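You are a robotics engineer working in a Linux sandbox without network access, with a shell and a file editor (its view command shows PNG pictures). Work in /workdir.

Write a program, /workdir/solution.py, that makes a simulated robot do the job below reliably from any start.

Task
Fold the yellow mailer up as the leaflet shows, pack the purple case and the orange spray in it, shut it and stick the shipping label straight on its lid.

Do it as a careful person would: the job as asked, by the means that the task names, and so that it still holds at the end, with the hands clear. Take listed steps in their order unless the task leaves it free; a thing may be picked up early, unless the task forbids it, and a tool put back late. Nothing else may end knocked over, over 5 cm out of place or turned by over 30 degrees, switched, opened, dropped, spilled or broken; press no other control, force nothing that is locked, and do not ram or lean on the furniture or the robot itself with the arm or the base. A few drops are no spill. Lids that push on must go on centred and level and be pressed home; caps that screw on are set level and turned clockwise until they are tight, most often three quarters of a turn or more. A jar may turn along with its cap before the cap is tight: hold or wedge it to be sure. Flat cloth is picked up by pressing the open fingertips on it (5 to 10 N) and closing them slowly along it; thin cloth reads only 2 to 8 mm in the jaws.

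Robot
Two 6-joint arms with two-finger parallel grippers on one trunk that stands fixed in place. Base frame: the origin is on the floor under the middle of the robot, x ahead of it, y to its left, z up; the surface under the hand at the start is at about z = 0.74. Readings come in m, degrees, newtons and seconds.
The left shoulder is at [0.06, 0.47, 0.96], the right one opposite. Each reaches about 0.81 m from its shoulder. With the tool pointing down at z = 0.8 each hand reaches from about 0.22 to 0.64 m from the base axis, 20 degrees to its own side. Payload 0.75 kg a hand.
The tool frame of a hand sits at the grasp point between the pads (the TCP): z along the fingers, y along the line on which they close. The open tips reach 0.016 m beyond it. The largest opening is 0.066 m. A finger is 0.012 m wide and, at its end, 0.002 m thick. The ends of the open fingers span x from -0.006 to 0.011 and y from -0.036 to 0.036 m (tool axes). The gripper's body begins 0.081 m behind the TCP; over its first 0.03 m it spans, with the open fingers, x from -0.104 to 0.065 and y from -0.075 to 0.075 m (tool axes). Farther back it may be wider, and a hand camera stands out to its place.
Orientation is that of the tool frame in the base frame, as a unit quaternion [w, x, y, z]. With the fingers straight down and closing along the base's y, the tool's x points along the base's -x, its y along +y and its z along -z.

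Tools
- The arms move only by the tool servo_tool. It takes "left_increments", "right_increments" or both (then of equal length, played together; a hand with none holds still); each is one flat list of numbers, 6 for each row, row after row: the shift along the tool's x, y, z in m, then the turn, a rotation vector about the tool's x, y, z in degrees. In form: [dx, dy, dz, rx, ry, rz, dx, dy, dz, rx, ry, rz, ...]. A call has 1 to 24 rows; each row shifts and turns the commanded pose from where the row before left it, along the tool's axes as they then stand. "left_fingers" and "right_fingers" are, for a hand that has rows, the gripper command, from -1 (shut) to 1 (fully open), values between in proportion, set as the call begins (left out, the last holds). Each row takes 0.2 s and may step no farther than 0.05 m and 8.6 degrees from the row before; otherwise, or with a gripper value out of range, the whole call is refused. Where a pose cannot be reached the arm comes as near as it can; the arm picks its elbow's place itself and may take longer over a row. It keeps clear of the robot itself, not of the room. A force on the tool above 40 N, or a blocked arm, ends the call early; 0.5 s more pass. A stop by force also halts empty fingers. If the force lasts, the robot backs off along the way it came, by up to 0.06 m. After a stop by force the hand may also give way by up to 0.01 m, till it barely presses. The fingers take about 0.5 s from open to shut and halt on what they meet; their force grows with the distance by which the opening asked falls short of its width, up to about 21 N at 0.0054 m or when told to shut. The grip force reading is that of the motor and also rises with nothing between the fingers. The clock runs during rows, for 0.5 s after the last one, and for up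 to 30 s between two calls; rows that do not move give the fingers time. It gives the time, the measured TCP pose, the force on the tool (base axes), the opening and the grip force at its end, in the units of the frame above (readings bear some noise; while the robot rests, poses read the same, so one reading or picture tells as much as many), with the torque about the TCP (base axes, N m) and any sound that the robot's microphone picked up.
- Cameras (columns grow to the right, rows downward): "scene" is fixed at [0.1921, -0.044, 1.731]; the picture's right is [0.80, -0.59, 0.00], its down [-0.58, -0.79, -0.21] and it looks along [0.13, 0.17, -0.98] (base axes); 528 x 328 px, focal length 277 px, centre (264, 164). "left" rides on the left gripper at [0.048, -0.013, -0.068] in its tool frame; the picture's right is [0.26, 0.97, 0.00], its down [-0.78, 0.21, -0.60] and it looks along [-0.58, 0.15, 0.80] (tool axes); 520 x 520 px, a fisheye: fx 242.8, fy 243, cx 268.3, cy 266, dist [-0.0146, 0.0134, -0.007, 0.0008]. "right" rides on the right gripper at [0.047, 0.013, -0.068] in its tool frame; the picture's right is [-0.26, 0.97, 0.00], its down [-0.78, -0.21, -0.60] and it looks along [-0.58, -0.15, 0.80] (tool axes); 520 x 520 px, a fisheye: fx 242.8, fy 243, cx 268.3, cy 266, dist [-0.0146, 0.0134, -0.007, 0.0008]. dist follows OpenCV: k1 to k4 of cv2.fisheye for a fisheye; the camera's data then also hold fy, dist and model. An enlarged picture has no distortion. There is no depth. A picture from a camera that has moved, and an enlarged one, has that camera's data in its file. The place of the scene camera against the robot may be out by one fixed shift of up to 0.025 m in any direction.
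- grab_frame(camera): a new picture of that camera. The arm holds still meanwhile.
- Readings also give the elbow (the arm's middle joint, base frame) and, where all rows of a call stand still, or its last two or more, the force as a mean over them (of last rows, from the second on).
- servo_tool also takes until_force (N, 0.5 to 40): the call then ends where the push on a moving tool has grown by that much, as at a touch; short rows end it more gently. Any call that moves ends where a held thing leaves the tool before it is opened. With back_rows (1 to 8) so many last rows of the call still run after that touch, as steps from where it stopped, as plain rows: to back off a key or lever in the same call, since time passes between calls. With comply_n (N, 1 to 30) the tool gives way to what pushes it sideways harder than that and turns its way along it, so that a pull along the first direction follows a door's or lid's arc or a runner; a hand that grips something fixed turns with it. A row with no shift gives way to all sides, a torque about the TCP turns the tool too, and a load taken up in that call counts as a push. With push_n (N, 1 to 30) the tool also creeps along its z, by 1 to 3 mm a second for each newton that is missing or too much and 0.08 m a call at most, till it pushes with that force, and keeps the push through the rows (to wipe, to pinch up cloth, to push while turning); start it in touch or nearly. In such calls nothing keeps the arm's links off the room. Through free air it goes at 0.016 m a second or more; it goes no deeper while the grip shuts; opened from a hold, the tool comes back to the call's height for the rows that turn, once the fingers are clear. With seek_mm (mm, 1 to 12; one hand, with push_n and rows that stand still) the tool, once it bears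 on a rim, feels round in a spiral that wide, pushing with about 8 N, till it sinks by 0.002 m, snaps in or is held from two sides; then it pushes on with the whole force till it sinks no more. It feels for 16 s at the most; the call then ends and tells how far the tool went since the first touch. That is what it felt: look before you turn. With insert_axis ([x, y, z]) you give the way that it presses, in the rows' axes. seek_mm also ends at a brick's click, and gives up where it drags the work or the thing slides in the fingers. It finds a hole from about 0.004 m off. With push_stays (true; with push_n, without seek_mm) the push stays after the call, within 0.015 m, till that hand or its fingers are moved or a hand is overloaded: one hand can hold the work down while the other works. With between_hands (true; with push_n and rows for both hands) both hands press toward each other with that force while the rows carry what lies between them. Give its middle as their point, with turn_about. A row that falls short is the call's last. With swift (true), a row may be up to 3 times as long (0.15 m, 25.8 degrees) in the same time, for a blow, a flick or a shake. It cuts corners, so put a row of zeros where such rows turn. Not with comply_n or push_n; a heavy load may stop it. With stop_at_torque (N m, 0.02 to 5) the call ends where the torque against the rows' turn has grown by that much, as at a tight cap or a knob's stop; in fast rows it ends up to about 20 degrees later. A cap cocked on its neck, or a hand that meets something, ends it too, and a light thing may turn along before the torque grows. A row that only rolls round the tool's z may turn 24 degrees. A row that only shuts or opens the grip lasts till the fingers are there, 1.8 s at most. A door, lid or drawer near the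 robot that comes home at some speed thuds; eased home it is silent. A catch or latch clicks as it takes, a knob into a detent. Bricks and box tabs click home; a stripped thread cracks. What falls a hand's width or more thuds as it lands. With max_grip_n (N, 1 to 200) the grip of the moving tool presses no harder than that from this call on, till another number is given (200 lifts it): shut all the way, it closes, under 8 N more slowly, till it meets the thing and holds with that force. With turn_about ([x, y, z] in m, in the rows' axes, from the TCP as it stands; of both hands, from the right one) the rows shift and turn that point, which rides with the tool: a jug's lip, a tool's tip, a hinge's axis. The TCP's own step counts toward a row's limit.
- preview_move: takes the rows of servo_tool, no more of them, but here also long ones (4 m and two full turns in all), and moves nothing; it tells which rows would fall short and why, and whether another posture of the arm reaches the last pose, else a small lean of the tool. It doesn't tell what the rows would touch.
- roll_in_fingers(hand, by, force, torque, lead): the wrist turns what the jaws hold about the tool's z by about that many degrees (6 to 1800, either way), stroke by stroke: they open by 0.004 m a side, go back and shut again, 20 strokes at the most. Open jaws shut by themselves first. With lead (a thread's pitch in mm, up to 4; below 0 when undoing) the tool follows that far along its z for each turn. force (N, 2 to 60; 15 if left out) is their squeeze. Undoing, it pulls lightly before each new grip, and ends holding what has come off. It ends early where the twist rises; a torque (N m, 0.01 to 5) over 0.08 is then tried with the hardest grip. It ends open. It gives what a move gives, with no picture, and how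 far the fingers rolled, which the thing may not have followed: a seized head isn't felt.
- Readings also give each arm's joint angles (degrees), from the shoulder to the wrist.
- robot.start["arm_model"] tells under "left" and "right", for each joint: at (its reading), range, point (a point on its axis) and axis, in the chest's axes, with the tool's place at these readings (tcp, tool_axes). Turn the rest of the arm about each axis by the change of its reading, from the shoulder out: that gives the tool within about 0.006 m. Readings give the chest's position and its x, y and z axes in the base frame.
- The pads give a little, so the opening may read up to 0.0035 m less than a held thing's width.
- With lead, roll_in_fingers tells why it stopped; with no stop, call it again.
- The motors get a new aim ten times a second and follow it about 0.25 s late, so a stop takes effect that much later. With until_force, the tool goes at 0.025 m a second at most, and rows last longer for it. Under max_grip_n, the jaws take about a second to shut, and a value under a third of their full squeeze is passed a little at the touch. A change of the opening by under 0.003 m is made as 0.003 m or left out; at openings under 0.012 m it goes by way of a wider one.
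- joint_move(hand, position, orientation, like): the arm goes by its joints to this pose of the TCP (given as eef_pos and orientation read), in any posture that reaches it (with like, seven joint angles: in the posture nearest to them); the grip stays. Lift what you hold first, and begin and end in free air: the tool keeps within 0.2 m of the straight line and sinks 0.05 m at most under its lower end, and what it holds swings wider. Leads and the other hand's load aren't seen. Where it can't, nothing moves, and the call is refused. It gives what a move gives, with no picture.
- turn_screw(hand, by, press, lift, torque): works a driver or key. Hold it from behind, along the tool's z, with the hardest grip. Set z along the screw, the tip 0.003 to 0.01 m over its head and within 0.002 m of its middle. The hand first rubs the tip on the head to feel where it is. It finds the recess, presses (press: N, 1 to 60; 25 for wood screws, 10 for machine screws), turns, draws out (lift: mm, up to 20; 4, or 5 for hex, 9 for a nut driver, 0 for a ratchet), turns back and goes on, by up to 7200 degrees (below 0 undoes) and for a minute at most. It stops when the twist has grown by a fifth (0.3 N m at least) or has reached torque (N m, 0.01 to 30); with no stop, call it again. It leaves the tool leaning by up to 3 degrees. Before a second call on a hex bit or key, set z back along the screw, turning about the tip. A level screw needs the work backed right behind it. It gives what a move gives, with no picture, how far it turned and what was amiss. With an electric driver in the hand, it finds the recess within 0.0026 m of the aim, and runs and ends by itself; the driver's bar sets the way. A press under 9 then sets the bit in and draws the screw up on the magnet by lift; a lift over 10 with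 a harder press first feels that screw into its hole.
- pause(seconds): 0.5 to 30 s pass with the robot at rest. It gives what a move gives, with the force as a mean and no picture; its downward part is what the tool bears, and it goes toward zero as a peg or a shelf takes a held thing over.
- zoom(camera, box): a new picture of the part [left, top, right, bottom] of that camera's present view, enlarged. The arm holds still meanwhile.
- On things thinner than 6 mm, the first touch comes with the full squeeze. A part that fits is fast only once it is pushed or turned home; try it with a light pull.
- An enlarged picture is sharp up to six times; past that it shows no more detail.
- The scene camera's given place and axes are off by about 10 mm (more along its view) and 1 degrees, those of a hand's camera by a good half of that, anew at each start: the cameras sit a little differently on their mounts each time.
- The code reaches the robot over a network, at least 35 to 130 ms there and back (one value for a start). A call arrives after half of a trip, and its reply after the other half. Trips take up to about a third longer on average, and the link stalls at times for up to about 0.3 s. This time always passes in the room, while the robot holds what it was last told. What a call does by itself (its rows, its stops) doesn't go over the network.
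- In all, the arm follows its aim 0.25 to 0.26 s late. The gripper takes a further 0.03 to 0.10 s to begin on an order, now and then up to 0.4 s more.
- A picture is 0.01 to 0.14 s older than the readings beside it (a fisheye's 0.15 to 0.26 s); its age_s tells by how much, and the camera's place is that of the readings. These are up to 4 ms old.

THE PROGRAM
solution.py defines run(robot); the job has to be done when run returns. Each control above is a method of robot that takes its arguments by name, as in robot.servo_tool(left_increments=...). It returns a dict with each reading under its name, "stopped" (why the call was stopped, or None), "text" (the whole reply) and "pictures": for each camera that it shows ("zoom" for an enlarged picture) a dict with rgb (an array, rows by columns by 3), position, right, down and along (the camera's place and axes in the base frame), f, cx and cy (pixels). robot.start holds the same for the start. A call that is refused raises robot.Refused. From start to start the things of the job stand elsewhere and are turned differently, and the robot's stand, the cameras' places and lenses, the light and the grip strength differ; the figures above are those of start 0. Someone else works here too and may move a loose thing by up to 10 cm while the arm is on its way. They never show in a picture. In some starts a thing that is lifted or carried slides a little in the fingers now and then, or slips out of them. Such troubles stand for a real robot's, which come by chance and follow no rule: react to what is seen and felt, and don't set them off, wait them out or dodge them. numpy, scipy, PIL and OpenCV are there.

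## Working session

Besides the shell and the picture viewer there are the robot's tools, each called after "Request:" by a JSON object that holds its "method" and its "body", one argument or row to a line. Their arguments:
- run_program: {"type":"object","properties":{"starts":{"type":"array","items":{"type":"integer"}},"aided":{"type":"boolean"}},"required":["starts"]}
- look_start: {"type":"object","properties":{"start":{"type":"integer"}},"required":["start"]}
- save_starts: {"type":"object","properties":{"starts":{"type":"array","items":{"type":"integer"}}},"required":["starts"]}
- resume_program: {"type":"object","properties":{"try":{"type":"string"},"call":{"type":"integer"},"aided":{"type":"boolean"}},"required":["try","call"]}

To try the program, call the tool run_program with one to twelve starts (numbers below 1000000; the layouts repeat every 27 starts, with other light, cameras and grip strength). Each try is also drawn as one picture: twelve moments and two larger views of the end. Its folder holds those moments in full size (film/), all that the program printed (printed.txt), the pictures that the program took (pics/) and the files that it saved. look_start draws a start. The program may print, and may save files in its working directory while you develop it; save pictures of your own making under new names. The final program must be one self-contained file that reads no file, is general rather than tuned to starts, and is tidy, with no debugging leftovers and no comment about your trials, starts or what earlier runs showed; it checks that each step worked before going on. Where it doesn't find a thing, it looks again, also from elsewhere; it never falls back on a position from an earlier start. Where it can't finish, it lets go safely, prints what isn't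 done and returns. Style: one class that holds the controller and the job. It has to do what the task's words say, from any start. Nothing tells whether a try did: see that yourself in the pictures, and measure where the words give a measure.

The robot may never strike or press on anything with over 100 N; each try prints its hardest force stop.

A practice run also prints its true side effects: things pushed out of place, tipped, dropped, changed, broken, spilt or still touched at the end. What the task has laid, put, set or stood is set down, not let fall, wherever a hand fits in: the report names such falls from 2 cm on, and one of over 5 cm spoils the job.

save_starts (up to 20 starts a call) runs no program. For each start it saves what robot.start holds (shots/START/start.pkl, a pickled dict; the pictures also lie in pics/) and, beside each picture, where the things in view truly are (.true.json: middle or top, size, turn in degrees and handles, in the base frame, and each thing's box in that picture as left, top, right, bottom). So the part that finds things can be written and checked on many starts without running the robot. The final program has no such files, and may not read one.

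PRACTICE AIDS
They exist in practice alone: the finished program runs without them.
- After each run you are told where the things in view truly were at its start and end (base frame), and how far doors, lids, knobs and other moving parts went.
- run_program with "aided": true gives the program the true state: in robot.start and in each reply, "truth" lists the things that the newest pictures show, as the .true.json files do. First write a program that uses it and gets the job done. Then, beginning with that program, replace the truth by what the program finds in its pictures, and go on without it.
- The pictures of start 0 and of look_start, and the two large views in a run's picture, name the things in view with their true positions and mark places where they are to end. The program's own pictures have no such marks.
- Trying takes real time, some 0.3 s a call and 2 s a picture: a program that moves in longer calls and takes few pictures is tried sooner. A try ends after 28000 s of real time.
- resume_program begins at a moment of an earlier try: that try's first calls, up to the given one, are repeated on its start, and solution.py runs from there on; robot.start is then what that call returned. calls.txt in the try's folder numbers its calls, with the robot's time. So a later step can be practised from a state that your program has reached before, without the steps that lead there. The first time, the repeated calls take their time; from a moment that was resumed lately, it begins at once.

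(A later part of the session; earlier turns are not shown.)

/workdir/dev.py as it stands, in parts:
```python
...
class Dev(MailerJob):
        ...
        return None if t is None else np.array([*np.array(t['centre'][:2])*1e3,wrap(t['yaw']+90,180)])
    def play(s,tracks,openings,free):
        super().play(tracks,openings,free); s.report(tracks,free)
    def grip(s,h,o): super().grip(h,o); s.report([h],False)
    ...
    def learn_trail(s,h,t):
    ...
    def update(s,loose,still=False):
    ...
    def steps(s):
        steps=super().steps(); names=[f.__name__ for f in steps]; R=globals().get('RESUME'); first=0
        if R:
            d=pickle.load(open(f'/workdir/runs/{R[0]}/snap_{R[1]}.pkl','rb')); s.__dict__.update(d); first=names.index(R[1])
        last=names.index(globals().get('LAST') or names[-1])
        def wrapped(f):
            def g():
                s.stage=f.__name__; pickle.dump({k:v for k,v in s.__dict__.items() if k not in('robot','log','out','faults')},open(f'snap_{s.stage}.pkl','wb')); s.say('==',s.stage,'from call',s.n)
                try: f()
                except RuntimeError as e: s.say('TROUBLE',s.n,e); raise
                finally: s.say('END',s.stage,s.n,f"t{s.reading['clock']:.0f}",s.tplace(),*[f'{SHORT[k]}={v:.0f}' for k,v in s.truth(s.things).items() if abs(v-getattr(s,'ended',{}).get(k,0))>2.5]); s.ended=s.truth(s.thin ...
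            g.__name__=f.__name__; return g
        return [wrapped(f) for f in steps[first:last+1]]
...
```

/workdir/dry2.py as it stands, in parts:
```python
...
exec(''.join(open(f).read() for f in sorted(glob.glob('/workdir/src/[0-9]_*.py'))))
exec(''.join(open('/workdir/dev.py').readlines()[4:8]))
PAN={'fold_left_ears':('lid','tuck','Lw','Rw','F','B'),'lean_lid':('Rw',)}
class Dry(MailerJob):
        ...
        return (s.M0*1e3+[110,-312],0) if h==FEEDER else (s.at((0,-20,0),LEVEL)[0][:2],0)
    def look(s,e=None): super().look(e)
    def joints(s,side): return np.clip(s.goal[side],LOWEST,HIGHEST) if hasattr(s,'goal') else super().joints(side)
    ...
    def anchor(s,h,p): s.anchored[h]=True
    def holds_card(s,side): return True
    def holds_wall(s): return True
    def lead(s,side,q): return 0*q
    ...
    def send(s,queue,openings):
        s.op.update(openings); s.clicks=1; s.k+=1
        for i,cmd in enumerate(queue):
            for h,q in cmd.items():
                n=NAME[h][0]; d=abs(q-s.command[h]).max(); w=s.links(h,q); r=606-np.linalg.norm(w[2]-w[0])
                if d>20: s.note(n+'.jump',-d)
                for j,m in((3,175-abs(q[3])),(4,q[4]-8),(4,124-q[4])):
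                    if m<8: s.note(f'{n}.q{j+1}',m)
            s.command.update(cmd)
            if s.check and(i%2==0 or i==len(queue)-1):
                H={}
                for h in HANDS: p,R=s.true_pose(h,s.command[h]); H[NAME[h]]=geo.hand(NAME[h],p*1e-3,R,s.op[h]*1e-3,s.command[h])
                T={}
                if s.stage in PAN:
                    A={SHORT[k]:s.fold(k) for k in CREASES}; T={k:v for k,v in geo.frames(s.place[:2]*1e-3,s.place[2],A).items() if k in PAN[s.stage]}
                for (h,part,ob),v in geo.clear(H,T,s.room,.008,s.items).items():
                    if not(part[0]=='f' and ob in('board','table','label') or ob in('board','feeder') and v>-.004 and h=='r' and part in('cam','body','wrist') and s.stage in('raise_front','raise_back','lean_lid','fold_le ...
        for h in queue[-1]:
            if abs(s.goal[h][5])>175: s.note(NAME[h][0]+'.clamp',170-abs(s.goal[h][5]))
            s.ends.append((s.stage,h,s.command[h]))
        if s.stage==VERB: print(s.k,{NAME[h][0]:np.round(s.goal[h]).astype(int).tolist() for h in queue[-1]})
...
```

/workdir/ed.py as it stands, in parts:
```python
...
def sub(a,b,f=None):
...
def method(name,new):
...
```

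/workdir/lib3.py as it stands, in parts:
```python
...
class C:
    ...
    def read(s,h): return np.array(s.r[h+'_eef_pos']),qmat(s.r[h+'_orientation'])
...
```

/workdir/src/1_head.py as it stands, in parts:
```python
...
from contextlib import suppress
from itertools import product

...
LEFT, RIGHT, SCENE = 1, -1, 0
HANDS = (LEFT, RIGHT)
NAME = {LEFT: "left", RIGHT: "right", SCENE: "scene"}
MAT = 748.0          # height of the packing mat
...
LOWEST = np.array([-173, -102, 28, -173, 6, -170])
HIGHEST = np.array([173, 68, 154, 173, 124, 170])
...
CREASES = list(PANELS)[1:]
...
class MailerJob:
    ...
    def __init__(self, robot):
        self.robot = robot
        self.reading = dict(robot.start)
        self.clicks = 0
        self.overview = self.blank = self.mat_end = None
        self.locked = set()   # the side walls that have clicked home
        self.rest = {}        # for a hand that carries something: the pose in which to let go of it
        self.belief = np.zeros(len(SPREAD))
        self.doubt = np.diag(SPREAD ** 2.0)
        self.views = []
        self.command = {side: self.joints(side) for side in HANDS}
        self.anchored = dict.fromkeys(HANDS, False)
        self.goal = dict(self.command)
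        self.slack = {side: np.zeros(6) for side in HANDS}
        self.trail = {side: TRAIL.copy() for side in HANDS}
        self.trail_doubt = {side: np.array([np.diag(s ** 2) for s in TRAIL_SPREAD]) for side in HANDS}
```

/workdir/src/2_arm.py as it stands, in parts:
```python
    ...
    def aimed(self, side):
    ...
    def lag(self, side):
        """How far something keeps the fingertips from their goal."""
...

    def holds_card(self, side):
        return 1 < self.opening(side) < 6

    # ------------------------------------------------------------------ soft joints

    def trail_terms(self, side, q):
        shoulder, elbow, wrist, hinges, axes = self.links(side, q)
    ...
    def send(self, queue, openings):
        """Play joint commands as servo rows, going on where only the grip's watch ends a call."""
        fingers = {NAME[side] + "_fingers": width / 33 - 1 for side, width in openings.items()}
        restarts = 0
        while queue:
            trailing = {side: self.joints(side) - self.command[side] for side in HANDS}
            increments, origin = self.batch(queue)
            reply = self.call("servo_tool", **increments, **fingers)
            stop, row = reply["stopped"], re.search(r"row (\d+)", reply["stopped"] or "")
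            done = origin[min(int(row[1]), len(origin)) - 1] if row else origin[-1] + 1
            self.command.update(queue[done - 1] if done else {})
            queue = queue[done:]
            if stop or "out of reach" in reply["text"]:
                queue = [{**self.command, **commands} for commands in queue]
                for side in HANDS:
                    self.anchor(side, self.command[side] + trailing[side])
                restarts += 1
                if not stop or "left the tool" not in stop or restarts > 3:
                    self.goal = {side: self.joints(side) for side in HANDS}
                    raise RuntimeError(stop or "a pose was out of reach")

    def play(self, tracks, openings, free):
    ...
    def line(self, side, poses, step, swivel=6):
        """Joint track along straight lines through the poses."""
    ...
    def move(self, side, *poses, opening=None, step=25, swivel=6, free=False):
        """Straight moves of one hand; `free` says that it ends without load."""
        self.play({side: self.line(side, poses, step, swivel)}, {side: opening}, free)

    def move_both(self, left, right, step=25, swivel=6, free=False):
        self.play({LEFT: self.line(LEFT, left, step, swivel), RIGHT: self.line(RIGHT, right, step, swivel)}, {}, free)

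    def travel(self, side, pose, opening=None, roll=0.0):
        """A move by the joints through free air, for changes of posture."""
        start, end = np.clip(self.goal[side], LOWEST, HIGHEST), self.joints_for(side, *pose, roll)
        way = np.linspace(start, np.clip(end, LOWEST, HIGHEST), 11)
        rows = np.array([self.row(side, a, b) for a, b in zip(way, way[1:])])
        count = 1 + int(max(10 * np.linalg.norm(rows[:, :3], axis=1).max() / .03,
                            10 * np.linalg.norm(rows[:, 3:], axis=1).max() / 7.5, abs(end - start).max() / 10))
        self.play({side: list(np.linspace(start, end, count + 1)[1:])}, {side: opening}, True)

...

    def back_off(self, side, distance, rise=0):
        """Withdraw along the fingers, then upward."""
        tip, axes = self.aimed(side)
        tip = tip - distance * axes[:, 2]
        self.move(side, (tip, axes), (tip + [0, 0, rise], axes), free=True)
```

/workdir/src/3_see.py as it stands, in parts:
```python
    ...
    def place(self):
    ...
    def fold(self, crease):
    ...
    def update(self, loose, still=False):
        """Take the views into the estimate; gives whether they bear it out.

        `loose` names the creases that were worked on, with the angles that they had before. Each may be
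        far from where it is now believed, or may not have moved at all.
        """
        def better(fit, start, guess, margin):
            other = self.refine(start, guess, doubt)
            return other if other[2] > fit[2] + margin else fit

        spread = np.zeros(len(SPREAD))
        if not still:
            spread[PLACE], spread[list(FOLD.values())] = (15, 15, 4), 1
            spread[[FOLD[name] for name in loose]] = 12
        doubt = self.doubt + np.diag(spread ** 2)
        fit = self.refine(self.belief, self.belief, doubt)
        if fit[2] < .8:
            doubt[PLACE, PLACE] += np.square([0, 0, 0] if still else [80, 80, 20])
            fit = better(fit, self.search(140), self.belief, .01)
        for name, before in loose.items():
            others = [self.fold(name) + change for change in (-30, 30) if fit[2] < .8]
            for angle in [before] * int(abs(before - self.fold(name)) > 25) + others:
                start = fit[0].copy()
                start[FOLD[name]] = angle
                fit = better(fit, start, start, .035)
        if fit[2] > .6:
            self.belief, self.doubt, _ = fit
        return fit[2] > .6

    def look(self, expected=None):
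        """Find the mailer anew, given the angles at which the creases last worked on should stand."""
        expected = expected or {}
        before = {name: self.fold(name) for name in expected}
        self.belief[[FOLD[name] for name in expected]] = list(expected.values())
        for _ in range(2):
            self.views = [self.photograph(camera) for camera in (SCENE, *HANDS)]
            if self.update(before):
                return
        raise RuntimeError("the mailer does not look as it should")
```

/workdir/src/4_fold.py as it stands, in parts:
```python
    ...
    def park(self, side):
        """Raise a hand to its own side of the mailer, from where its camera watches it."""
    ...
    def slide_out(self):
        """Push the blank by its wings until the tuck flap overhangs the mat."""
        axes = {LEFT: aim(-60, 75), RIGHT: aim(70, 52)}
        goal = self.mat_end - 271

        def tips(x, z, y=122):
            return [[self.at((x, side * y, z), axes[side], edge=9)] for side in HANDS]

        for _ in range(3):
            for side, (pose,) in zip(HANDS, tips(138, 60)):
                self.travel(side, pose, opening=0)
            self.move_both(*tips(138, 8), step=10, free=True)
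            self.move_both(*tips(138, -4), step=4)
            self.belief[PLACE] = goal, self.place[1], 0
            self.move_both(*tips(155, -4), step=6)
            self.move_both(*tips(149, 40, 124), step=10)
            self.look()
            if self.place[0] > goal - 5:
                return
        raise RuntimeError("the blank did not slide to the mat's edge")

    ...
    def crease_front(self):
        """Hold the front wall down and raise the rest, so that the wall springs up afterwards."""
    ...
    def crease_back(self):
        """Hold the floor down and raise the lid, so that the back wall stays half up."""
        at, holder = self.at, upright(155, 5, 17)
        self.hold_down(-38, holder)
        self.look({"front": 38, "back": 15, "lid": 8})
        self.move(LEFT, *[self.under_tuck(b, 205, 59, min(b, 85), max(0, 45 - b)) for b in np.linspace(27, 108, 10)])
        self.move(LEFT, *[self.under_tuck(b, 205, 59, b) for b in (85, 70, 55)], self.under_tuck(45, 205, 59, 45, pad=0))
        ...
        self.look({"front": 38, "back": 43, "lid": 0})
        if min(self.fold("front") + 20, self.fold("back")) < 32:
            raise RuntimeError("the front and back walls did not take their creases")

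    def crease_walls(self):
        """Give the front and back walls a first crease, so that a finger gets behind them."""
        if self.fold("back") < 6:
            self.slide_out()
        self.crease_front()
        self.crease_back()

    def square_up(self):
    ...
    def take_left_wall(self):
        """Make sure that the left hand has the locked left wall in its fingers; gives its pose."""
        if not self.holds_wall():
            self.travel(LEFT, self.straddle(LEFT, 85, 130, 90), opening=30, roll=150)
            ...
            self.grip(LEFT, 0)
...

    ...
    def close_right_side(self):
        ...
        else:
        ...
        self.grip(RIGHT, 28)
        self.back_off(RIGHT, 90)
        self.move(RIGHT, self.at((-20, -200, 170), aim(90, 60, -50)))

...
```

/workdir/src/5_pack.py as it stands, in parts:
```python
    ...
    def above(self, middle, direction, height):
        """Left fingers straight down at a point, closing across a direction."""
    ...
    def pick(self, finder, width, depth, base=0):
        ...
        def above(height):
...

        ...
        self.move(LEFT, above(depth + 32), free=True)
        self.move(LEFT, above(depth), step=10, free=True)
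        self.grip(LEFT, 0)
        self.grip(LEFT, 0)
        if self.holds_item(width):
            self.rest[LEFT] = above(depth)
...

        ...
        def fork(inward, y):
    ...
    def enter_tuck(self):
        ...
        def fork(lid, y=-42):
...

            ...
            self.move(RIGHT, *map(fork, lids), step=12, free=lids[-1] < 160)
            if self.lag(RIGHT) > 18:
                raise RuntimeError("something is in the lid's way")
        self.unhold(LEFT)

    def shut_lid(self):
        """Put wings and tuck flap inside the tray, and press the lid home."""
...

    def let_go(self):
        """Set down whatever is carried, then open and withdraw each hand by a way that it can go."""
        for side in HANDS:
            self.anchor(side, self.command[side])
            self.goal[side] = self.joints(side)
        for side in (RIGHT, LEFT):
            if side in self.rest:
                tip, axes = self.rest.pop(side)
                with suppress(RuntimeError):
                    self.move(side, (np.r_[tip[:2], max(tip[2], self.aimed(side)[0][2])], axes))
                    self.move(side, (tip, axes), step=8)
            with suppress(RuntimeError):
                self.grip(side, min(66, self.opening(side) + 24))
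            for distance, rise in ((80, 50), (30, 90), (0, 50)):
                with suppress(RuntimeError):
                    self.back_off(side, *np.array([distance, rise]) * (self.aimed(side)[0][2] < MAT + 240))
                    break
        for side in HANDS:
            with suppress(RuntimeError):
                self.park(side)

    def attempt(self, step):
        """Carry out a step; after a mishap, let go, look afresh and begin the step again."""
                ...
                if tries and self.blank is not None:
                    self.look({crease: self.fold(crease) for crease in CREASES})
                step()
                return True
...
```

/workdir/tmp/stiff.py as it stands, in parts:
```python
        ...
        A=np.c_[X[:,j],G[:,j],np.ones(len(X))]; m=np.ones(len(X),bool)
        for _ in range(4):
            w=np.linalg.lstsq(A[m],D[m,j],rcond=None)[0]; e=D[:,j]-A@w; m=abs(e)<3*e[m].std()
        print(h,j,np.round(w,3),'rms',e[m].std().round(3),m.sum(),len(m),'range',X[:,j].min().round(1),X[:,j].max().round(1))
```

```bash
cd /workdir; cat > /tmp/e5.py <<'EOF'
import sys; sys.path.insert(0,'/workdir')
from ed import *
sub('from itertools import product','from itertools import groupby, product')
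sub('''        self.goal = dict(self.command)
''','''        self.goal = dict(self.command)
        self.jaws = {side: self.opening(side) for side in HANDS}
        self.way = {side: [] for side in HANDS}   # openings and joints since a hand last set out through free air
''')
sub('''        fingers = {NAME[side] + "_fingers": width / 33 - 1 for side, width in openings.items()}
''','''        self.jaws.update(openings)
        fingers = {NAME[side] + "_fingers": width / 33 - 1 for side, width in openings.items()}
''')
sub('''                    self.goal = {side: self.joints(side) for side in HANDS}
                    raise RuntimeError(stop or "a pose was out of reach")
''','''                    raise RuntimeError(stop or "a pose was out of reach")
''')
method('play','''
    def play(self, tracks, opening=None, free=False):
        """Run the arms along joint tracks, each command leading by what the joint trails.

        A move that ends in free air is eased out, so that no joint swings past its goal and sticks there.
        """
        start, queue = dict(self.goal), []
        openings = {} if opening is None else dict.fromkeys(tracks, opening)
        for side, track in tracks.items():
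            way = [] if free else self.way[side]
            del self.way[side]
            self.way[side] = way + [(openings.get(side, self.jaws[side]), q) for q in [start[side]] + track]
            if free:
                before = ([start[side]] + track)[-2]
                track[-1:] = [before + (track[-1] - before) * share for share in (.55, .85, 1)]
        for number in range(max(map(len, tracks.values()))):
            queue.append({})
            for side, track in tracks.items():
                before = np.clip(self.goal[side], LOWEST, HIGHEST)
                self.goal[side] = track[min(number, len(track) - 1)]
                q = np.clip(self.goal[side], LOWEST, HIGHEST)
                self.slack[side] = np.clip(self.slack[side] + (q - before) / .15, -1, 1)
                queue[-1][side] = q + self.lead(side, q)
        self.send(queue, openings)
        for side in tracks if free else ():
            if self.anchored[side]:
                self.learn_trail(side, abs(self.goal[side] - start[side]).max())
            else:
                self.anchor(side, self.command[side])
''')
sub('''            way = [] if free else self.way[side]
            del self.way[side]
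            self.way[side] = way + [(openings.get(side, self.jaws[side]), q) for q in [start[side]] + track]
            if free:
''','''            way = [(openings.get(side, self.jaws[side]), q) for q in [start[side]] + track]
            self.way[side], self.busy = way if free else self.way[side] + way, side
            if free:
''')
sub('''        self.way = {side''','''        self.busy = LEFT                          # the hand that moved last
        self.way = {side''')
sub("self.play({side: self.line(side, poses, step, swivel)}, {side: opening}, free)","self.play({side: self.line(side, poses, step, swivel)}, opening, free)")
sub('''        self.play({LEFT: self.line(LEFT, left, step, swivel), RIGHT: self.line(RIGHT, right, step, swivel)}, {}, free)''',
'''        self.play({side: self.line(side, poses, step, swivel) for side, poses in zip(HANDS, (left, right))}, free=free)''')
sub("[1:])}, {side: opening}, True)","[1:])}, opening, free=True)")
sub('''    def back_off(self, side, distance, rise=0):''','''    def retrace(self, side):
        """Take a hand back along the way it came, with the jaws as they were."""
        gaps = [abs(np.clip(q, LOWEST, HIGHEST) - self.joints(side)).max() for _, q in self.way[side]]
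        for opening, stretch in groupby(self.way[side][np.argmin(gaps or [0])::-1], key=lambda entry: entry[0]):
            self.grip(side, opening)
            self.play({side: [q for _, q in stretch]})

    def back_off(self, side, distance, rise=0):''')
method('holds_wall','')
sub('''    def holds_card(self, side):
        return 1 < self.opening(side) < 6
''','''    def holds_card(self, side):
        return 1 < self.opening(side) < 6

    def holds_wall(self, side):
        return self.jaws[side] == 0 and 5 < self.opening(side) < 13
''')
import re
for f in('4_fold',):
    p=f'/workdir/src/{f}.py'; s=open(p).read(); open(p,'w').write(s.replace('holds_wall()','holds_wall(LEFT)'))
method('let_go','''
    def let_go(self):
        """Set down what is carried and back out of the work; the hand that holds the mailer goes last."""
        self.goal = {side: self.joints(side) for side in HANDS}
        for side in (self.busy, -self.busy):
            with suppress(RuntimeError):
                if side in self.rest:
                    tip, axes = self.rest.pop(side)
                    self.move(side, (np.r_[tip[:2], max(tip[2], self.aimed(side)[0][2])], axes))
                    self.move(side, (tip, axes), step=8)
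                elif not self.holds_wall(side):
                    self.retrace(side)
            with suppress(RuntimeError):
                self.grip(side, min(66, self.opening(side) + 24))
            for distance, rise in ((60, 50), (20, 80), (0, 50)) if self.aimed(side)[0][2] < MAT + 150 else ():
                with suppress(RuntimeError):
                    self.back_off(side, distance, rise)
                    break
        for side in HANDS:
            with suppress(RuntimeError):
                self.park(side)
''')
sub('''                    self.look({crease: self.fold(crease) for crease in CREASES})
''','''                    self.look({crease: self.fold(crease) for crease in CREASES}, others=(0, 45, 90))
''')
sub('''    def look(self, expected=None):''','''    def look(self, expected=None, others=()):''')
sub('''        before = {name: self.fold(name) for name in expected}
''','''        loose = {name: (self.fold(name), *others) for name in expected}
''')
sub("if self.update(before):","if self.update(loose):")
sub('''        `loose` names the creases that were worked on, with the angles that they had before. Each may be
        far from where it is now believed, or may not have moved at all.
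''','''        `loose` names the creases that were worked on and may be far from where they are believed, each
        with other angles worth trying, such as the one it had before.
''')
sub('''        for name, before in loose.items():
            others = [self.fold(name) + change for change in (-30, 30) if fit[2] < .8]
            for angle in [before] * int(abs(before - self.fold(name)) > 25) + others:
''','''        for name, others in loose.items():
            nearby = [self.fold(name) + change for change in (-30, 30) if fit[2] < .8]
            for angle in [angle for angle in others if abs(angle - self.fold(name)) > 25] + nearby:
''')
sub('''        if self.fold("back") < 6:
            self.slide_out()
        self.crease_front()
        self.crease_back()
''','''        if self.fold("back") < 25:
            self.slide_out()
            self.crease_front()
            self.crease_back()
        if self.fold("front") < 12 or self.fold("back") < 30:
            raise RuntimeError("the front and back walls did not take their creases")
''')
sub('''        if min(self.fold("front") + 20, self.fold("back")) < 32:
            raise RuntimeError("the front and back walls did not take their creases")
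''','')
sub('''        for _ in range(3):
            for side, (pose,) in''','''        for _ in range(4):
            if self.place[0] > goal - 5:
                return
            for side, (pose,) in''')
sub('''            self.look()
            if self.place[0] > goal - 5:
                return
''','''            self.look()
''')
sub('''        self.move(LEFT, above(depth), step=10, free=True)
        self.grip(LEFT, 0)
        self.grip(LEFT, 0)
''','''        self.move(LEFT, above(depth), step=5, free=True)
        if self.lag(LEFT) < 9:
            self.grip(LEFT, 0)
            self.grip(LEFT, 0)
''')
sub('''            if self.lag(RIGHT) > 18:
''','''            if self.lag(RIGHT) > 18:
                self.move(RIGHT, *map(fork, np.linspace(lids[-1] - 15, first - 14, 12)))
                self.move(RIGHT, fork(first - 14, -130), free=True)
                self.way[RIGHT] = []
''')
sub('''                self.move(RIGHT, fork(first - 14, -130), free=True)
                self.way[RIGHT] = []
''','''                self.back_off(RIGHT, 90)
''')
sub('''        self.move(side, (tip, axes), (tip + [0, 0, rise], axes), free=True)
''','''        self.move(side, (tip, axes), (tip + [0, 0, rise], axes), free=True)
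        self.way[side] = []
''')
sub('''        self.play({side: list(np.linspace(start, end, count + 1)[1:])}, opening, free=True)
''','''        self.play({side: list(np.linspace(start, end, count + 1)[1:])}, opening, free=True)
        self.way[side] = []
''')
sub("def play(s,tracks,openings,free):\n        super().play(tracks,openings,free)","def play(s,tracks,opening=None,free=False):\n        super().play(tracks,opening,free)",'/workdir/dev.py')
sub("def holds_wall(s): return True","def holds_wall(s,side): return True",'/workdir/dry2.py')
sub("def look(s,e=None): super().look(e)","def look(s,e=None,others=()): super().look(e)",'/workdir/dry2.py')
sub("s.op.update(openings);","s.op.update(openings); s.jaws.update(openings);",'/workdir/dry2.py')
EOF
python3 /tmp/e5.py; python3 dry2.py 0 13 | cut -c1-150
```

```text
Traceback (most recent call last):
  File "/workdir/dry2.py", line 80, in <module>
    j=Dry(n); j.work()
  File "/workdir/dry2.py", line 11, in __init__
    super().__init__(type('R',(),dict(start=st,Refused=KeyError))); s.M0=np.array(s.T['yellow mailer']['centre'][:2])
    ~~~~~~~~~~~~~~~~^^^^^^^^^^^^^^^^^^^^^^^^^^^^^^^^^^^^^^^^^^^^^^
  File "<string>", line 183, in __init__
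  File "/workdir/dry2.py", line 34, in opening
    def opening(s,side): return {'clear_room':55,'pack_case':55,'pack_spray':34}.get(s.stage,10)
                                                                                     ^^^^^^^
AttributeError: 'Dry' object has no attribute 'stage'
```

```bash
cd /workdir && cat dry2.py && wc -l src/*.py && cat mk.sh sm.sh dv.sh ed.py
```

```text
"dry run of the job over layouts with a perfect robot: reach, joint ranges, clearances to the room. dry2.py [starts] [-v stage]"
import os,sys,glob,json,pickle,numpy as np,geo
exec(''.join(open(f).read() for f in sorted(glob.glob('/workdir/src/[0-9]_*.py'))))
exec(''.join(open('/workdir/dev.py').readlines()[4:8]))
PAN={'fold_left_ears':('lid','tuck','Lw','Rw','F','B'),'lean_lid':('Rw',)}
class Dry(MailerJob):
    def __init__(s,n,check=True):
        M=None
        if isinstance(n,str): M=np.array(eval(n))*1e-3; n=0
        st=pickle.load(open(f'/workdir/shots/{n}/start.pkl','rb')); s.T={t['name']:t for f in glob.glob(f'/workdir/shots/{n}/pics/*.true.json') for t in json.load(open(f))['things']}
        super().__init__(type('R',(),dict(start=st,Refused=KeyError))); s.M0=np.array(s.T['yellow mailer']['centre'][:2])
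        if M is not None:
            for t in s.T.values():
                if 'centre' in t: t['centre']=np.array(t['centre'])+[*(M-s.M0),0]
            s.M0=M
        s.stage=''; s.room=geo.room(s.M0); s.op={1:66,-1:66}; s.rep={}; s.check=check; s.ends=[]; s.overview=None
        s.items={k:s.T[k] for k in('purple case','orange spray')}; s.k=0
    def make_view(s,camera,picture): return dict(camera=camera)
    def photograph(s,camera,points=None): return dict(camera=camera)
    def refine(s,a,g,b,c): return a,b,1
    def update(s,loose,still=False):
        if still: s.belief[:3]=[*s.M0*1e3,0]
        if s.stage=='raise_front' and not hasattr(s,'dr'): s.dr=1; s.belief[:3]+=eval(os.environ.get('D','0'))
        return True
    def find_mat_end(s,v): return s.M0[0]*1e3+317
    def find_case(s,v,near,reach,base): t=s.T['purple case']; return (near[:2],90) if base>MAT else (np.array(t['centre'][:2])*1e3,t['yaw']+90)
    def find_spray(s,v,near,reach,base): t=s.T['orange spray']; return (near[:2],90) if base>MAT else (np.array(t['centre'][:2])*1e3,t['yaw']+90)
    def find_label(s,v,near,reach,h,slope=None):
        if h==FEEDER: s.peeled=1
        if not hasattr(s,'peeled'): return None
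        return (s.M0*1e3+[110,-312],0) if h==FEEDER else (s.at((0,-20,0),LEVEL)[0][:2],0)
    def look(s,e=None,others=()): super().look(e)
    def joints(s,side): return np.clip(s.goal[side],LOWEST,HIGHEST) if hasattr(s,'goal') else super().joints(side)
    def opening(s,side): return {'clear_room':55,'pack_case':55,'pack_spray':34}.get(s.stage,10)
    def joints_for(s,side,tip,axes,roll=0.):
        q=super().joints_for(side,tip,axes,roll); a=np.linalg.norm(turn_of(s.true_pose(side,q)[1].T@axes))
        if a>.1 and -a<s.rep.get((s.stage,NAME[side][0]+'.lean'),(0,))[0]: s.rep[s.stage,NAME[side][0]+'.lean']=(-a,s.k+1)
        return q
    def wait(s,t): s.reading['clock']+=t
    def anchor(s,h,p): s.anchored[h]=True
    def holds_card(s,side): return True
    def holds_wall(s,side): return True
    def lead(s,side,q): return 0*q
    def learn_trail(s,*a): pass
    def note(s,k,v):
        if v<s.rep.get((s.stage,k),(1e9,))[0]: s.rep[s.stage,k]=(v,s.k)
    def send(s,queue,openings):
        s.op.update(openings); s.jaws.update(openings); s.clicks=1; s.k+=1
        for i,cmd in enumerate(queue):
            for h,q in cmd.items():
                n=NAME[h][0]; d=abs(q-s.command[h]).max(); w=s.links(h,q); r=606-np.linalg.norm(w[2]-w[0])
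                if d>20: s.note(n+'.jump',-d)
                for j,m in((3,175-abs(q[3])),(4,q[4]-8),(4,124-q[4])):
                    if m<8: s.note(f'{n}.q{j+1}',m)
            s.command.update(cmd)
            if s.check and(i%2==0 or i==len(queue)-1):
                H={}
                for h in HANDS: p,R=s.true_pose(h,s.command[h]); H[NAME[h]]=geo.hand(NAME[h],p*1e-3,R,s.op[h]*1e-3,s.command[h])
                T={}
                if s.stage in PAN:
                    A={SHORT[k]:s.fold(k) for k in CREASES}; T={k:v for k,v in geo.frames(s.place[:2]*1e-3,s.place[2],A).items() if k in PAN[s.stage]}
                for (h,part,ob),v in geo.clear(H,T,s.room,.008,s.items).items():
                    if not(part[0]=='f' and ob in('board','table','label') or ob in('board','feeder') and v>-.004 and h=='r' and part in('cam','body','wrist') and s.stage in('raise_front','raise_back','lean_lid','fold_left_ears','crease_left_side')): s.note(f"{h}.{part.rstrip('+-')}/{ob.rstrip('01234567+-')}",v*1e3)
        for h in queue[-1]:
            if abs(s.goal[h][5])>175: s.note(NAME[h][0]+'.clamp',170-abs(s.goal[h][5]))
            s.ends.append((s.stage,h,s.command[h]))
        if s.stage==VERB: print(s.k,{NAME[h][0]:np.round(s.goal[h]).astype(int).tolist() for h in queue[-1]})
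    def pick(s,f,w,d,b=0): s.items.pop('purple case' if w>50 else 'orange spray',0); return super().pick(f,w,d,b)
    def work(s):
        for f in s.steps():
            s.stage=f.__name__; s.k=0
            try: f()
            except RuntimeError as e: s.rep[s.stage,'FAIL '+str(e)]=(0,s.k+1); break
            if s.stage==LAST: break
VERB=sys.argv[sys.argv.index('-v')+1] if '-v' in sys.argv else ''
LAST=sys.argv[sys.argv.index('-l')+1] if '-l' in sys.argv else ''
if __name__=='__main__':
    R={}
    for n in [int(a) if a.isdigit() else a for a in sys.argv[1:] if a[0].isdigit()] or range(27):
        j=Dry(n); j.work()
        for k,v in j.rep.items(): R.setdefault(k,[]).append((v[0],n,v[1]))
    order=[f.__name__ for f in j.steps()]
    for st in order:
        o=[f"{k[1]}={min(v,key=lambda x:x[0])[0]:.0f}@{min(v,key=lambda x:x[0])[2]}["+' '.join(str(x[1]) for x in sorted(v,key=lambda x:x[0])[:3])+('+' if len(v)>3 else '')+']' for k,v in R.items() if k[0]==st]
        if o: print(st,*o)
  189 src/1_head.py
  259 src/2_arm.py
  256 src/3_see.py
  552 src/4_fold.py
  507 src/5_pack.py
 1763 total
#!/bin/sh
# mk.sh [LAST] [RESUME_RUN STEP]  -> dev build in solution.py
cd /workdir; cat src/[0-9]_*.py dev.py > solution.py
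[ -n "$1" ] && [ "$1" != - ] && echo "LAST='$1'" >> solution.py
if [ -n "$2" ]; then R=$(basename $(ls -d runs/$2*)); echo "RESUME=('$R','$3')" >> solution.py; echo $R; grep "== $3 " runs/$R/dev.txt; head -3 runs/$R/calls.txt | cut -c1-150; fi
python3 -c "import ast;ast.parse(open('solution.py').read())"
#!/bin/sh
# sm.sh RUN...: summary of runs
for r in "$@"; do for d in /workdir/runs/$r*; do echo "## $(basename $d)"; grep -E "^END|STOP|TROUBLE|REFUSED|FAIL|INHAND|NOTE" $d/dev.txt | sed -E 's/^END //; s/ +/ /g; s/\[ /[/g; s/ \]/]/g; s/\.[0-9]?( |\])/\1/g; s/; the commanded.*//; s/\(the readings.*//' | tr '\n' ';' | cut -c1-2400; echo; done; done
#!/bin/sh
# dv.sh RUN FROMSTEP [TOSTEP]: compact dev.txt
f=$(ls -d /workdir/runs/$1* | head -1)/dev.txt
awk -v a="$2" -v b="${3:-$2}" '/^==/{if(on&&last)exit; if($2==a)on=1; if($2==b)last=1} on' $f | sed -E 's/^([0-9]+ (LOOK )?)[a-z_]+ /\1/; s/ +/ /g; s/\[ /[/g; s/ \]/]/g; s/-0\. /0 /g; s/\. / /g; s/\.\]/]/g'
import glob
def sub(a,b,f=None):
    fs=[f] if f else [g for g in glob.glob('/workdir/src/[0-9]_*.py') if a in open(g).read()]
    assert len(fs)==1,(a,fs); s=open(fs[0]).read(); assert s.count(a)==1,(a,s.count(a)); open(fs[0],'w').write(s.replace(a,b))
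def method(name,new):
    "replace a whole method (with decorator) by new text"
    import re
    for g in glob.glob('/workdir/src/[0-9]_*.py'):
        s=open(g).read(); m=re.search(r'^(    @\w+\n)?    def '+name+r'\(.*?(?=^    (def |@|# ---)|^def |\Z)',s,re.S|re.M)
        if m: open(g,'w').write(s[:m.start()]+(new.strip('\n')+'\n\n' if new else '')+s[m.end():]); return
    assert 0,name
```

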